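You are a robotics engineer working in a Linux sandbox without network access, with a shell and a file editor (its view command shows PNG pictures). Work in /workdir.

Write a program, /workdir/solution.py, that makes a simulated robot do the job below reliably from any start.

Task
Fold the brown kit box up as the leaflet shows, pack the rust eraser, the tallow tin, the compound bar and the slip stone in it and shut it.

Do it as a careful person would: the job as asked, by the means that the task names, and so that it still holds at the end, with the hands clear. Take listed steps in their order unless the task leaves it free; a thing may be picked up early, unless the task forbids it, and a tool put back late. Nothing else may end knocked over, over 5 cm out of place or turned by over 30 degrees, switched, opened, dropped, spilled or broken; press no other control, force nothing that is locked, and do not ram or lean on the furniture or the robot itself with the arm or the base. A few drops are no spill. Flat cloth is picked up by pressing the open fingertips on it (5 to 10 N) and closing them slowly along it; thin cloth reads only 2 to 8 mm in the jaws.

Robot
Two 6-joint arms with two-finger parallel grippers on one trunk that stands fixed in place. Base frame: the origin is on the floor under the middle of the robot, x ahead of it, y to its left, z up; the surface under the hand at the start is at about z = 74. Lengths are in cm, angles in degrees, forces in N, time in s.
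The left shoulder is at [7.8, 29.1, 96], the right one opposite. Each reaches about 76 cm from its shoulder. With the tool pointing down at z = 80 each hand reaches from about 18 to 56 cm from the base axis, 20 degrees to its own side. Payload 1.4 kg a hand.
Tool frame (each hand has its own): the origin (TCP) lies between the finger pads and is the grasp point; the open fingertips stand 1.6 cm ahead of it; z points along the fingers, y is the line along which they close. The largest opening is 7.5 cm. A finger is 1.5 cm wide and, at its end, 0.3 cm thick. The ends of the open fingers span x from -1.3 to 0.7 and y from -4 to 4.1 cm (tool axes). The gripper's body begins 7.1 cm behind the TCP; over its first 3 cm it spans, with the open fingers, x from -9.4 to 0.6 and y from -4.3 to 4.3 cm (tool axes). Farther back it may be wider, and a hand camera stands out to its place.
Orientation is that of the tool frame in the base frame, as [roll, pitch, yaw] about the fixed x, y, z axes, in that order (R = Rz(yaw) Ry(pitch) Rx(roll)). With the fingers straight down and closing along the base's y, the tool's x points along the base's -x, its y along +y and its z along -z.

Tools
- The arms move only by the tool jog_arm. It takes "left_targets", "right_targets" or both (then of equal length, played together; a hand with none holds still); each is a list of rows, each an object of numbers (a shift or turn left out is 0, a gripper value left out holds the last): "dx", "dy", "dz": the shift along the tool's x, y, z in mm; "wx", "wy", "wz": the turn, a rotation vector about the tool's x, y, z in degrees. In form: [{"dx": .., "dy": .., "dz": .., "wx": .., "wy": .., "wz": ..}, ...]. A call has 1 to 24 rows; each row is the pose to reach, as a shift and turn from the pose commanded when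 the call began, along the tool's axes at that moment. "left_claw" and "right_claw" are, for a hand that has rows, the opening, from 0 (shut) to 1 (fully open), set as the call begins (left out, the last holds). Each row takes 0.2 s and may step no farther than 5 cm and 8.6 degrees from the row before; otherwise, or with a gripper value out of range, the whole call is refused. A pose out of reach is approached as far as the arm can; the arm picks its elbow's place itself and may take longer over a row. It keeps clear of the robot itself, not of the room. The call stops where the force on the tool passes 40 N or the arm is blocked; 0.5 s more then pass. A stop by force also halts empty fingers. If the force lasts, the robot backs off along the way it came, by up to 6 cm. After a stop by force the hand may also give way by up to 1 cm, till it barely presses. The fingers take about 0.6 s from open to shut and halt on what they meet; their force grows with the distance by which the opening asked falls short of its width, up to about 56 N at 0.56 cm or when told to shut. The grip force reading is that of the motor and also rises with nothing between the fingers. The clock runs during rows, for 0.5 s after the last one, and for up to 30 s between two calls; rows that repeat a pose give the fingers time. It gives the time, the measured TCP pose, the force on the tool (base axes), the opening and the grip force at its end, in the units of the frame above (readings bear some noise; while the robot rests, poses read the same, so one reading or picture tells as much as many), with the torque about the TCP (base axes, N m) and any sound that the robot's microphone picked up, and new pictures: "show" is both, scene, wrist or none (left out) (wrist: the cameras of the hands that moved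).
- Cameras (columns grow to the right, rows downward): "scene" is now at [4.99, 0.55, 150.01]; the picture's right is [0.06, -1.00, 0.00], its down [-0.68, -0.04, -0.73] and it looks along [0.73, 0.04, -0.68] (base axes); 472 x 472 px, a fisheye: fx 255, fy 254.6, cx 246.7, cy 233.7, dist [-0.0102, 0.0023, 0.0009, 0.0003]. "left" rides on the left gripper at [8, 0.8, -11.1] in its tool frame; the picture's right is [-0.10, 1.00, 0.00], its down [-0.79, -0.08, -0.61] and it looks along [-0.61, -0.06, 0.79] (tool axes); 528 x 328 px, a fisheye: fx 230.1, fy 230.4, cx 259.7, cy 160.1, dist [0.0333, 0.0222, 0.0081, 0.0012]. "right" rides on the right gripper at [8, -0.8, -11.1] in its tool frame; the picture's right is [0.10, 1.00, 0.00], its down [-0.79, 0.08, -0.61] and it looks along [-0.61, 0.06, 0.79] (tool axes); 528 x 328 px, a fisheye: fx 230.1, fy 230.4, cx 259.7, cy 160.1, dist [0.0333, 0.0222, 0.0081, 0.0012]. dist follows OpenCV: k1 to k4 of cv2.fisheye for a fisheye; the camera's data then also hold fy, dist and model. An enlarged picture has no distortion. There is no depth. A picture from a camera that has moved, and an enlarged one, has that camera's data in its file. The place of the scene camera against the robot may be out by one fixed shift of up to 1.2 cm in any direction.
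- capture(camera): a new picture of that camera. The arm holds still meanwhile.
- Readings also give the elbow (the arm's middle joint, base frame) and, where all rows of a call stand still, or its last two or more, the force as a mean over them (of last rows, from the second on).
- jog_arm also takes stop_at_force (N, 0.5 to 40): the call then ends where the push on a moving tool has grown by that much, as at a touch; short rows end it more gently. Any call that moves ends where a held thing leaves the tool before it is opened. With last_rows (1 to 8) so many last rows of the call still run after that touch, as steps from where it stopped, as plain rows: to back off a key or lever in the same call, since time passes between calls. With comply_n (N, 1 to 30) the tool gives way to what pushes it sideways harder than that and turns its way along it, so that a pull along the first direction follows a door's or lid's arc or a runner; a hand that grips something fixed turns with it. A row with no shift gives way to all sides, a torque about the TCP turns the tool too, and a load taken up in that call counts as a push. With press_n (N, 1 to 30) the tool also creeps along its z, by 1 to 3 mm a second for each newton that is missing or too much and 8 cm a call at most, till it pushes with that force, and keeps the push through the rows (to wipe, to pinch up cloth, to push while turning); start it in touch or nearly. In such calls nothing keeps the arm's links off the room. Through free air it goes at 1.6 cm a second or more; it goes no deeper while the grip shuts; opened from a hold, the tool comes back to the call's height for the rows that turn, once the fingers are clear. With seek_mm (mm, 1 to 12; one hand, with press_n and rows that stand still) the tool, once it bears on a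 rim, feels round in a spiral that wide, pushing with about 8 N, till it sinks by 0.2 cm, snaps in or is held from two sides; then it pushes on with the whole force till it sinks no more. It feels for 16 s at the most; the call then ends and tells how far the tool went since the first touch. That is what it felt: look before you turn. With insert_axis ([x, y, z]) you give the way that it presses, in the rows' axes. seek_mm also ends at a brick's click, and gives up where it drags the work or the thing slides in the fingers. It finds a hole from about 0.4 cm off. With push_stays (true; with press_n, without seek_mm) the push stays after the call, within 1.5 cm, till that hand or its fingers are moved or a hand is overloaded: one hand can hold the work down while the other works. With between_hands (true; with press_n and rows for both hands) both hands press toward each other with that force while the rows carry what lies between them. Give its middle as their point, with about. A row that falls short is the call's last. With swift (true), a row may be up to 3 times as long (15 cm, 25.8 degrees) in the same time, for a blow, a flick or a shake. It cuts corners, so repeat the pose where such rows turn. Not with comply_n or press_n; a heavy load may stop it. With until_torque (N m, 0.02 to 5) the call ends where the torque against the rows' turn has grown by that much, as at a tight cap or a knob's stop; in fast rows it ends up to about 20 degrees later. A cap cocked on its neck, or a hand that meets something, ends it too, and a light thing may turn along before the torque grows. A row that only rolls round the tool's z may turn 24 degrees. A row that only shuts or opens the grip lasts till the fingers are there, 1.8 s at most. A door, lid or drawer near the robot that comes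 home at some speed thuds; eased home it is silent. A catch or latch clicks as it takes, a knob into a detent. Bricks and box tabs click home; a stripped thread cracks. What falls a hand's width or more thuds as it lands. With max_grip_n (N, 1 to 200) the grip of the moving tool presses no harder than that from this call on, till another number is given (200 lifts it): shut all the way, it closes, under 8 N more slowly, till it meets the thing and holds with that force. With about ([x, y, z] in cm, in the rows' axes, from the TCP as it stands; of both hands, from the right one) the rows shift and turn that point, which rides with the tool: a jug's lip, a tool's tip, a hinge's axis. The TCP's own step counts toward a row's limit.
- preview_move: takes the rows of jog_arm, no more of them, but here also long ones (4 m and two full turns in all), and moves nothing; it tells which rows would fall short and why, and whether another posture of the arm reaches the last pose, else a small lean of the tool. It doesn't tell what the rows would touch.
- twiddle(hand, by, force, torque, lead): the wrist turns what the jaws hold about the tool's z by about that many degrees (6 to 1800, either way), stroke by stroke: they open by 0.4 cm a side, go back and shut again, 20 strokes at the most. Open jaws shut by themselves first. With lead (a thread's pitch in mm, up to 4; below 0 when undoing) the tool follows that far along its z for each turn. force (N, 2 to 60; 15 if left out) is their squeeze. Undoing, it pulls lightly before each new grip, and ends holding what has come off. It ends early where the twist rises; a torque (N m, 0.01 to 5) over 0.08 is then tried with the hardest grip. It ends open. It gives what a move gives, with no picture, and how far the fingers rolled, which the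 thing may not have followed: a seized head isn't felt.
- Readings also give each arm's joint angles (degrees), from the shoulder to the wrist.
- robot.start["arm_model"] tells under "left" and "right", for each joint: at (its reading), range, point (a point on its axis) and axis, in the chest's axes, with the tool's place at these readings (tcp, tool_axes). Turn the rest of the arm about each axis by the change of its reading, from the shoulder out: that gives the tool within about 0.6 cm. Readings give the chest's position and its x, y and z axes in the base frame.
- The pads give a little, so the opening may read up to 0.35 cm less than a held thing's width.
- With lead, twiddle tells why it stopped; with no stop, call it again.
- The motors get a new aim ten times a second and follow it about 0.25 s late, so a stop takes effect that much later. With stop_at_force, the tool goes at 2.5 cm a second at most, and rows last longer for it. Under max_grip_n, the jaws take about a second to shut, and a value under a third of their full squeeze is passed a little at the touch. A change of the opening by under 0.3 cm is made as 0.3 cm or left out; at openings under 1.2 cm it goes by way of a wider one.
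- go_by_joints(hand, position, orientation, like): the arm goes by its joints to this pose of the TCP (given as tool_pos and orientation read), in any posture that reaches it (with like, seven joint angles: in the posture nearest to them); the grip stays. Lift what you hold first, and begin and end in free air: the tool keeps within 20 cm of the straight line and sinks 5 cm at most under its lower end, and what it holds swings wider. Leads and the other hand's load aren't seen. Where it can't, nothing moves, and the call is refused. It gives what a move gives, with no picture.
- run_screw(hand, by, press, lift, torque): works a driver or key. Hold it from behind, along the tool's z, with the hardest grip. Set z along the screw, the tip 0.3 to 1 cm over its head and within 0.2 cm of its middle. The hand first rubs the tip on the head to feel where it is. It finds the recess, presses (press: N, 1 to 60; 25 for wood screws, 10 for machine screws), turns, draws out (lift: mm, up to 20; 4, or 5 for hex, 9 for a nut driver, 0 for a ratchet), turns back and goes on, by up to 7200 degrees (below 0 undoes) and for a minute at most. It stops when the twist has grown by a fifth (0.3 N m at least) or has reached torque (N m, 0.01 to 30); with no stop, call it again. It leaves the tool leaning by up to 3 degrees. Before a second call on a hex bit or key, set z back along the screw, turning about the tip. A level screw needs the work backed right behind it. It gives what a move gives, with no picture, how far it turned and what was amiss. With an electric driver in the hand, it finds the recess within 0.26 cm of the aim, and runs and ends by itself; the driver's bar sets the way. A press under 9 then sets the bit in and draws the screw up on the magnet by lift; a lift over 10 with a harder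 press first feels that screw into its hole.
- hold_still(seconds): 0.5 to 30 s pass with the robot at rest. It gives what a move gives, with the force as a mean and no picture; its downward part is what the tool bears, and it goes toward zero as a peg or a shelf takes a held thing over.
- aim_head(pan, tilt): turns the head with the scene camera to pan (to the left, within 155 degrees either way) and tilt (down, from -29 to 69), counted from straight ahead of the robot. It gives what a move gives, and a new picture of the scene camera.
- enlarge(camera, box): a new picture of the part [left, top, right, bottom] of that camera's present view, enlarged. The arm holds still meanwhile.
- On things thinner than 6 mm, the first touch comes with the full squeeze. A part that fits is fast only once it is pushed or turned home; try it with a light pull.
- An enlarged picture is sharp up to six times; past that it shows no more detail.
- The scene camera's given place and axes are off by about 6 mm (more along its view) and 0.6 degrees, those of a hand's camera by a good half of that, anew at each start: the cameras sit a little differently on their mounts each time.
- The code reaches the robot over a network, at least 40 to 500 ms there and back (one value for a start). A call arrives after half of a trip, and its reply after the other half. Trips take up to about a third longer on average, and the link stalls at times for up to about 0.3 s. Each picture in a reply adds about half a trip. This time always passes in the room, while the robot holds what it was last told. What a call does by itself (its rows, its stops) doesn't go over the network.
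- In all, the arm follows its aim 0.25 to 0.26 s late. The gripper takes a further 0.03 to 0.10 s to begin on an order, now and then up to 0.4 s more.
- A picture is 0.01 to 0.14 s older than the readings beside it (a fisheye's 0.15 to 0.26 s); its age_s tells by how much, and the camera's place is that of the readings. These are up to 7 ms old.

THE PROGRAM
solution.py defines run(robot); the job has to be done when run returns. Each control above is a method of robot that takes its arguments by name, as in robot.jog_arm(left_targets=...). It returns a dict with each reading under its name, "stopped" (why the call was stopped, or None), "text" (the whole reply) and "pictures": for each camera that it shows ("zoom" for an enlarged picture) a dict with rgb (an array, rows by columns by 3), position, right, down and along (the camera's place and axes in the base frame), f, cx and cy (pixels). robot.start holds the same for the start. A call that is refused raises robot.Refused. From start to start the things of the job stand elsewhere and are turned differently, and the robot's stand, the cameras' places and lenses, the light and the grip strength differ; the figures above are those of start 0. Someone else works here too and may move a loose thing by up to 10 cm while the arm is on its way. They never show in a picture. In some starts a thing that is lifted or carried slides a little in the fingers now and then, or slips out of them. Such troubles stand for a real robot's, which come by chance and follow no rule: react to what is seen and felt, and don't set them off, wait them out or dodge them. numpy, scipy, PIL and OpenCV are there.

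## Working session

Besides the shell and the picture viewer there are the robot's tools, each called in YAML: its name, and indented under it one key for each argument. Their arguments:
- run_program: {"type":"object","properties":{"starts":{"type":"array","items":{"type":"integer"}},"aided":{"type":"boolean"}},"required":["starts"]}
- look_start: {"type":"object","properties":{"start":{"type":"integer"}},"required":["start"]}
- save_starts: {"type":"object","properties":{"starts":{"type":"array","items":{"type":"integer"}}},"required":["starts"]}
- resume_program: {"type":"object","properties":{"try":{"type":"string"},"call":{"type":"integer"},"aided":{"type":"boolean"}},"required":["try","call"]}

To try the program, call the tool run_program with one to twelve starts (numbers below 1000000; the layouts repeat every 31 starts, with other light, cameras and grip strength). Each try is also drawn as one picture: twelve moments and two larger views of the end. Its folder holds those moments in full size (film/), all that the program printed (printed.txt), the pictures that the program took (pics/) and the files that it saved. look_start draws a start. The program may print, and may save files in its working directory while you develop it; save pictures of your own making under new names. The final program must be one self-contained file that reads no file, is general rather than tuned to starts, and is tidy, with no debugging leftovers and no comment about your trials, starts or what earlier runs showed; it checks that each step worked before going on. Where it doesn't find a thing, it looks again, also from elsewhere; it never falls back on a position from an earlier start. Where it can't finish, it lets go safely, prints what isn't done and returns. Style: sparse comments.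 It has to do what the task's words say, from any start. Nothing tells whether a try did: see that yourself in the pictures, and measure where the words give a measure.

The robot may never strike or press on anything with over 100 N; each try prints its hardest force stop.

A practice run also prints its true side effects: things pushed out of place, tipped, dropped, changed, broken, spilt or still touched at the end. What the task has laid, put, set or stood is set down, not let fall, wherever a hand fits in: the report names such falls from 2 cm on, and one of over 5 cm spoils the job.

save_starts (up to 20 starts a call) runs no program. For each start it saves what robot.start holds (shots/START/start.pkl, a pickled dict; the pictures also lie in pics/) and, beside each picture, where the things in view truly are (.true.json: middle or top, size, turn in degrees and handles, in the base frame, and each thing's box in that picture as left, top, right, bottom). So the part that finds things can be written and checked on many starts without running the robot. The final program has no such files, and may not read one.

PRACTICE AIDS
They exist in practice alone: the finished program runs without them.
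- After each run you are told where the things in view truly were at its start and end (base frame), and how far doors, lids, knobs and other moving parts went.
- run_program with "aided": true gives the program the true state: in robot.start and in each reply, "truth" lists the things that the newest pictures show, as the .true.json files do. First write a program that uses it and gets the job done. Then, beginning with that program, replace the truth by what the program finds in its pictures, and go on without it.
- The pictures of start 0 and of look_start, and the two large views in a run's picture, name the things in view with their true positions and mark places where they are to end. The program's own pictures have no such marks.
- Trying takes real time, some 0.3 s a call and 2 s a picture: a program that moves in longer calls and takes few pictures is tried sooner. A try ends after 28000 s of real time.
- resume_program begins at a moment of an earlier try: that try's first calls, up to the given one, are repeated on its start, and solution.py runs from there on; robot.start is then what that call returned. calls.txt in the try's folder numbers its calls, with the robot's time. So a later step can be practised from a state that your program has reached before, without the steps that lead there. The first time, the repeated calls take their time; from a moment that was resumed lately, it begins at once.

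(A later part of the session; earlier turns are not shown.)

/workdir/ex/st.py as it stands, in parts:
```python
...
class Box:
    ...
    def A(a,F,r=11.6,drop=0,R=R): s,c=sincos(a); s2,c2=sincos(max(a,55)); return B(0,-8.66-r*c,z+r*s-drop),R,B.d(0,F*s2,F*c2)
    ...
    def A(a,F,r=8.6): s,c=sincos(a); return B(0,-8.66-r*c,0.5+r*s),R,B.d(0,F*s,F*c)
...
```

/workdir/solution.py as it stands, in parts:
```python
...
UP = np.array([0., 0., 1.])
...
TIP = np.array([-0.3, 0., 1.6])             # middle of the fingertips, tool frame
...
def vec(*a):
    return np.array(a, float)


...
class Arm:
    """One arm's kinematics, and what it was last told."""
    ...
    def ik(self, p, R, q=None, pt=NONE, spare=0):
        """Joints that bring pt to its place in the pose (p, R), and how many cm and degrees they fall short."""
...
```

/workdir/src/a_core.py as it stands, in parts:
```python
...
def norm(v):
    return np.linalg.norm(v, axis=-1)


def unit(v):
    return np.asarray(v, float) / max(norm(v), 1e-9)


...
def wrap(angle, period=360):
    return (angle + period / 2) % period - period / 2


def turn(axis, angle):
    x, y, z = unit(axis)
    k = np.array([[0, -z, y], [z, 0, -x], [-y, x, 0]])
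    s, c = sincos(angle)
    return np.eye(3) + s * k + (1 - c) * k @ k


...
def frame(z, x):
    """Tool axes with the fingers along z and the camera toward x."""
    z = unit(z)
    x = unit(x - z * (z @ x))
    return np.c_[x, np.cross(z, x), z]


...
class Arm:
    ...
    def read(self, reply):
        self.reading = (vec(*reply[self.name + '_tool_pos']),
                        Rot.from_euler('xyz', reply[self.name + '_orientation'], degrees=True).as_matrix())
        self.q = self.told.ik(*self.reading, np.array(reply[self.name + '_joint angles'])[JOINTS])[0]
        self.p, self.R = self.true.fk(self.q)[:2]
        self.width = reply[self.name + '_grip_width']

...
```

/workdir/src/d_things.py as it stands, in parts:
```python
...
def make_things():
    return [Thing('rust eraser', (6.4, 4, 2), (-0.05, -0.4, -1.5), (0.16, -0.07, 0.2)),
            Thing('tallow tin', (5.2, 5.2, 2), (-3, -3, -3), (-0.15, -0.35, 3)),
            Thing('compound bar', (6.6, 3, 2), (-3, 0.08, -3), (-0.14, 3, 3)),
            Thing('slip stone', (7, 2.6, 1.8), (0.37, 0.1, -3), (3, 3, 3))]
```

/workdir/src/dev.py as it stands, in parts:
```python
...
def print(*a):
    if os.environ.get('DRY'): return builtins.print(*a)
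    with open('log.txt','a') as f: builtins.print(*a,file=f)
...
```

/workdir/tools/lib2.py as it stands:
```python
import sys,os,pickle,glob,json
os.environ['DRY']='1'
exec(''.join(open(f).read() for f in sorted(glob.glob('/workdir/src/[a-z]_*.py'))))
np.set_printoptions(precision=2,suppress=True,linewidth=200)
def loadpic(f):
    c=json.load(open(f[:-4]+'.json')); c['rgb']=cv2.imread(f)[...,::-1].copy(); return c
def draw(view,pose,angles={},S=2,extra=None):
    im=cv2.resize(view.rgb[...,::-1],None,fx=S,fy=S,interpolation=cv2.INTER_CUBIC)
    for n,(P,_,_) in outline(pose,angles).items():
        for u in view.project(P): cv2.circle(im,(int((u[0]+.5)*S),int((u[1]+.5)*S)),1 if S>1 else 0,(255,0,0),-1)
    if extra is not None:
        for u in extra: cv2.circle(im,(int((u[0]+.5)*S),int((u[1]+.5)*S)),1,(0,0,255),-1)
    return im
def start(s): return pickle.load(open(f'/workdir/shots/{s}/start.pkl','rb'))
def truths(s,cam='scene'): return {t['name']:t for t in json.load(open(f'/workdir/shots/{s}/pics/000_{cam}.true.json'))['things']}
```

```bash
cd /workdir && cat > /tmp/t12.py <<'E'
exec(open('/workdir/tools/lib2.py').read())
st=start(0); A={1:Arm('left',st['arm_model']['left'],vec(0,0,96)),-1:Arm('right',st['arm_model']['right'],vec(0,0,96))}
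for s in range(31):
  T=truths(s)
  for th in make_things():
    t=T[th.name]; c=vec(*t['centre']); a=A[np.sign(c[1])]; out=unit((c-a.true.points[0])*(1,1,0)); rad=np.degrees(np.arctan2(out[1],out[0]))
    C=sorted((tilt+2*abs(roll)+1.5*abs(sk),tilt,roll,sk) for tilt in (0,15,30,45,60) for roll in (0,-12,12,-22,22) for sk in (0,-12,12,-24,24))
    d=0 if th.round else wrap(t['yaw']-rad,180)
    for _,tilt,roll,sk in C:
        R=turn(UP,rad+d+sk); R=R@turn((1,0,0),roll)@turn((0,1,0),-tilt)@frame(-UP,vec(-1,0,0))
        q,e1,e2=a.true.ik(vec(c[0],c[1],74.5)-R@TIP,R,vec(-rad*1.0 if 0 else 0,50,60,50,90,0),TIP,5)
        if e1<0.2 and e2<2: break
    else: tilt=None
    if tilt!=0 or roll or sk: print(s,th.name,c[:2],'r %.0f'%norm((c-a.true.points[0])[:2]),'axis %d'%d,tilt,roll,sk)
E
python3 /tmp/t12.py
```

```text
0 compound bar [56.7 34.5] r 51 axis 13 15 0 0
4 tallow tin [ 57.3 -43.2] r 53 axis 0 15 0 0
5 rust eraser [73.7 44.6] r 69 axis 39 60 0 0
5 tallow tin [ 54.4 -45.9] r 51 axis 0 15 0 0
5 slip stone [ 68.3 -43.2] r 64 axis -39 45 0 0
6 rust eraser [60.4 18.7] r 56 axis -11 15 0 0
8 rust eraser [60.2 26.9] r 54 axis 10 15 0 0
8 slip stone [ 57.1 -42. ] r 52 axis 2 15 0 0
9 slip stone [ 59.2 -34.8] r 53 axis 16 15 0 0
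10 rust eraser [68.5 35. ] r 63 axis -29 45 0 0
11 tallow tin [ 58.6 -23.8] r 53 axis 0 15 0 0
11 slip stone [ 60.9 -41.3] r 56 axis -3 15 0 0
12 tallow tin [ 55.4 -41.4] r 51 axis 0 15 0 0
13 rust eraser [70.8 36.3] r 65 axis -80 30 22 12
13 slip stone [ 56.4 -40.4] r 51 axis 37 15 0 0
14 slip stone [ 65.3 -46.5] r 62 axis -25 30 0 0
16 slip stone [ 53.5 -56.7] r 54 axis 35 15 0 0
21 compound bar [58.7 32. ] r 53 axis -61 15 0 0
21 slip stone [ 56.3 -40.2] r 51 axis -7 15 0 0
22 compound bar [57.7 50.6] r 56 axis -77 0 12 0
24 rust eraser [56.6 38.8] r 51 axis -12 15 0 0
28 slip stone [ 59.7 -44. ] r 55 axis -64 0 12 0
29 compound bar [62.9 21.1] r 58 axis -8 30 0 0
```

```bash
cd /workdir && for r in 030 031 035; do echo "== $r"; sed -n '/^def run/,$p' runs/${r}_start1/solution.py | grep -v '^RES' | cut -c1-260; cat runs/${r}_start1/log.txt runs/${r}_start1/printed.txt 2>/dev/null | sed -E 's/ +/ /g' | cut -c1-170 | tail -22; done
```

```text
== 030
def run(robot):
    b=Dev(robot)
    ear(b,-1,1); b.mark('ears'); prefront(b); b.mark('pref'); front(b); roll(b); park(b); b.ang('e',box=[120,120,380,380]); b.mark('front')

MARK ears 127
[130] hold r at [ -0.9 -10.8 0.7] off [-0.2 -0.2 -0.2] F [ 0.3 0.2 -14. ] w 0.0
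[133] tilt: back wall -2, front wall 32, Lback ear 68, Lfront ear 85, Lside 85, Rback ear 98, Rfront ear 89, Rside 84 | [39.0, -9.5, 78.8] -3.0 32
[133] top l at [-10.1 1.5 8.9] off [-0.2 0.1 0.4] F [ 0.2 -1.2 0.5] w 0.22
[140] set: front wall 8, Lback ear 71, Lfront ear 85, Lside 83, Rback ear 98, Rfront ear 89 | [39.0, -8.0, 74.2] -2.0 0
MARK pref 140
[143] hold l at [-0.4 3. 0.7] off [-0.3 -0.1 -0.2] F [ -0.1 -1.4 -14.8] w 0.0
[146] lift: front wall 72, inner wall 6, Lback ear 71, Lfront ear 86, Lside 82, Rback ear 98, Rfront ear 89, Rside 84, wall top 7 | [39.0, -8.0, 74.1] -2.0 0
[146] 75 r at [ -0.6 -10.5 9.8] off [-0.6 0.9 0.2] F [1.2 1.7 1.4] w 7.49
[148] rest: front wall 34, Lback ear 71, Lfront ear 86, Lside 82, Rback ear 98, Rfront ear 89, Rside 84 | [39.0, -8.0, 74.1] -2.0 0
MARK frontup 148
[150] up: front wall 88, inner wall 4, Lback ear 71, Lfront ear 89, Lside 82, Rback ear 98, Rfront ear 89, Rside 84, wall top 5 | [39.0, -8.1, 74.1] -2.0 0
[150] 90 r at [-0.3 -8.2 10.5] off [-0.3 0.4 0.2] F [0.7 1.9 0.3] w 7.49
[151] over: front wall 91, inner wall 18, Lback ear 71, Lfront ear 102, Lside 83, Rback ear 98, Rfront ear 99, Rside 84, wall top 60 | [39.0, -8.1, 74.1] -2.0 0
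[151] over r at [-0.3 -3.6 6.6] off [-0.3 0.6 0.6] F [ 0.7 -0.6 -7.3] w 7.49
[152] down: front wall 88, inner wall 96, Lback ear 71, Lfront ear 89, Lside 87, Rback ear 98, Rfront ear 89, Rside 87, wall top 55 | [39.0, -8.1, 74.1] -2.0 0
[152] down r at [-0.4 -5.9 2.3] off [-0.4 -0.1 0.1] F [ 0.5 -3.8 -3.2] w 7.49
[153] pinched: front wall 90, inner wall 120, Lback ear 72, Lfront ear 90, Lside 88, Rback ear 98, Rfront ear 90, Rside 88, wall top 60 | [39.0, -8.3, 74.1] -2.0 0
[153] pinch r at [-0.4 -8.3 2.5] off [-0.4 0. 0.3] F [ 0.3 0.2 -2.1] w 0.83
[156] rolled: front wall 50, inner wall 66, Lback ear 72, Lfront ear 88, Lside 83, Rback ear 98, Rfront ear 89, Rside 88, wall top 31 | [39.0, -8.3, 74.1] -2.0 0
[158] e: front wall 50, inner wall 66, Lfront ear 88, Lside 83, Rfront ear 89, Rside 88, wall top 31 | [39.0, -8.3, 74.1] -2.0 0
MARK front 158
== 031
def run(robot):
    b=Dev(robot)
    roll(b); b.mark('front')

[151] over: front wall 91, inner wall 15, Lback ear 71, Lfront ear 102, Lside 83, Rback ear 98, Rfront ear 99, Rside 83, wall top 59 | [39.0, -8.0, 74.1] -2.0 0
[151] over r at [-0.2 -4.8 6.5] off [-0.2 0.6 0.5] F [ 0.5 -0.6 -9.1] w 7.49
[152] 120: front wall 91, inner wall 27, Lback ear 71, Lfront ear 104, Lside 86, Rback ear 98, Rfront ear 99, Rside 86, wall top 68 | [39.0, -8.1, 74.1] -2.0 0
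[152] down r at [-0.2 -4.7 5.3] off [-0.2 1.1 0.8] F [ 0.6 -1.8 -11.3] w 7.49
[153] 150: front wall 87, inner wall 68, Lback ear 71, Lfront ear 89, Lside 89, Rback ear 98, Rfront ear 89, Rside 89, wall top 74 | [39.0, -8.1, 74.1] -2.0 0
[153] down r at [-0.3 -6.2 3.4] off [-0.3 0.5 0.2] F [ 0.4 -5.4 -6.8] w 7.49
[154] pinched: front wall 89, inner wall 96, Lback ear 72, Lfront ear 90, Lside 89, Rback ear 98, Rfront ear 90, Rside 89, wall top 75 | [39.0, -8.6, 74.1] -3.0 0
[154] pinch r at [-0.3 -8.3 3. ] off [-0.3 -0. 0. ] F [ 0.4 0. -4.2] w 1.37
MARK pinch 154
[155] pinched: front wall 89, inner wall 96, Lback ear 72, Lfront ear 90, Lside 88, Rback ear 98, Rfront ear 90, Rside 88, wall top 75 | [39.0, -8.6, 74.1] -3.0 0
[155] pinch r at [-0.2 -8.3 2.7] off [-0.2 -0. 0.7] F [ 0.4 0.4 -13.9] w 1.4
[156] pinched: front wall 90, inner wall 102, Lback ear 72, Lfront ear 91, Lside 88, Rback ear 98, Rfront ear 91, Rside 88, wall top 70 | [39.0, -8.6, 74.1] -3.0 0
[156] pinch r at [-0.2 -8.3 2.7] off [-0.2 -0. 0.7] F [ 0.4 0.4 -13.9] w 1.22
[157] pinched: front wall 90, inner wall 108, Lback ear 72, Lfront ear 90, Lside 88, Rback ear 98, Rfront ear 90, Rside 88, wall top 72 | [39.0, -8.6, 74.1] -3.0 0
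[157] pinch r at [-0.2 -8.5 2.5] off [-0.2 -0.2 1. ] F [ 0.3 0.7 -25.1] w 0.9
[160] rolled: front wall 90, inner wall 108, Lback ear 72, Lfront ear 90, Lside 88, Rback ear 98, Rfront ear 90, Rside 88, wall top 71 | [39.0, -8.6, 74.1] -3.0 0
MARK front 160
== 035
def run(robot):
    b=Dev(robot); B=tbox(b); f,k=B.front,B.back
    R=square(B,f,0)
    for g,F in ((16,15),(22,22),(22,30),(30,32)):
        b.move({f:[(B(0,-8.1,2.7),R,-F*UP)]*4},claw=0,max_grip_n=g,step=1,show='wrist'); b.ang('pinched %d %d'%(g,F),None); b.st(f,'pinch',B); print(list(b.reply))if g==16 else 0
    b.move({f:[(f.tip(),R)]*2+[(f.tip()+9*UP,R)]},claw=0.5,max_grip_n=200); leave(b,k); b.ang('rolled'); park(b); b.mark('front')
    B=tbox(b); R=lean(B,f,0)
    touch(b,f,B(0,-8.1,5.8),R,3,claw=0)
    for F in (18,33):
        press(b,f,-F*UP); b.st(f,'p',B); b.ang('top',box=[230,280,330,380])
    leave(b,f); park(b); b.ang('left'); b.mark('seat')

[155] pinched 16 15: front wall 90, inner wall 100, Lback ear 72, Lfront ear 90, Lside 88, Rback ear 98, Rfront ear 90, Rside 88, wall top 72 | [39.0, -8.6, 74.1] -3.0 0
[155] pinch r at [-0. -7.9 2.9] off [-0. 0.2 0.2] F [ 0.3 0. -15.5] w 1.26
['stopped', 'text', 't', 'left_tool_pos', 'left_orientation', 'left_wrist_force', 'left_mean force', 'left_moment', 'left_grip_width', 'left_finger_force', 'left_joint an
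[156] pinched 22 22: front wall 90, inner wall 102, Lback ear 72, Lfront ear 91, Lside 88, Rback ear 98, Rfront ear 90, Rside 88, wall top 70 | [39.0, -8.6, 74.1] -3.0 0
[156] pinch r at [-0.1 -7.9 2.8] off [-0.1 0.2 0.1] F [ 0.3 -0. -22. ] w 1.19
[157] pinched 22 30: front wall 90, inner wall 103, Lback ear 72, Lfront ear 91, Lside 88, Rback ear 98, Rfront ear 90, Rside 88, wall top 70 | [39.0, -8.6, 74.1] -3.0 0
[157] pinch r at [-0.3 -8. 2.5] off [-0.3 0.1 -0.2] F [ -0. -0.1 -29. ] w 1.19
[158] pinched 30 32: front wall 90, inner wall 106, Lback ear 72, Lfront ear 90, Lside 88, Rback ear 98, Rfront ear 90, Rside 88, wall top 74 | [39.0, -8.6, 74.1] -3.0 0
[158] pinch r at [-0.4 -8.2 1.7] off [-0.4 -0.1 -1. ] F [ -0.3 -0.3 -26.7] w 0.86
 [159] stopped in row 2 (right hand): the force on the tool passed its limit at 40 N (the reading
[161] rolled: front wall 90, inner wall 106, Lback ear 72, Lfront ear 90, Lside 88, Rback ear 98, Rfront ear 90, Rside 88, wall top 73 | [39.0, -8.7, 74.1] -3.0 0
MARK front 162
 SOUND ['heard: click, click'] ['heard']
 [165] heard: click, click
[165] p r at [-0.2 -7.8 5.7] off [-0.1 0.2 -0.3] F [ -0.2 -0.2 -16.4] w 0.0
[166] top: front wall 90, inner wall 99, Lback ear 72, Lfront ear 90, Lside 89, Rback ear 97, Rfront ear 90, Rside 89, wall top 81 | [38.0, -12.3, 74.1] -4.0 0
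[167] p r at [-0.6 -7.9 5. ] off [-0.4 -0. -0.7] F [ -0.6 0.2 -29. ] w 0.0
[168] top: front wall 90, inner wall 94, Lback ear 72, Lfront ear 90, Lside 89, Rback ear 97, Rfront ear 90, Rside 89, wall top 85 | [38.0, -12.3, 74.1] -4.0 0
[171] left: front wall 90, inner wall 94, Lfront ear 90, Lside 89, Rfront ear 90, Rside 89, wall top 85 | [38.0, -12.3, 74.2] -4.0 0
MARK seat 171
```

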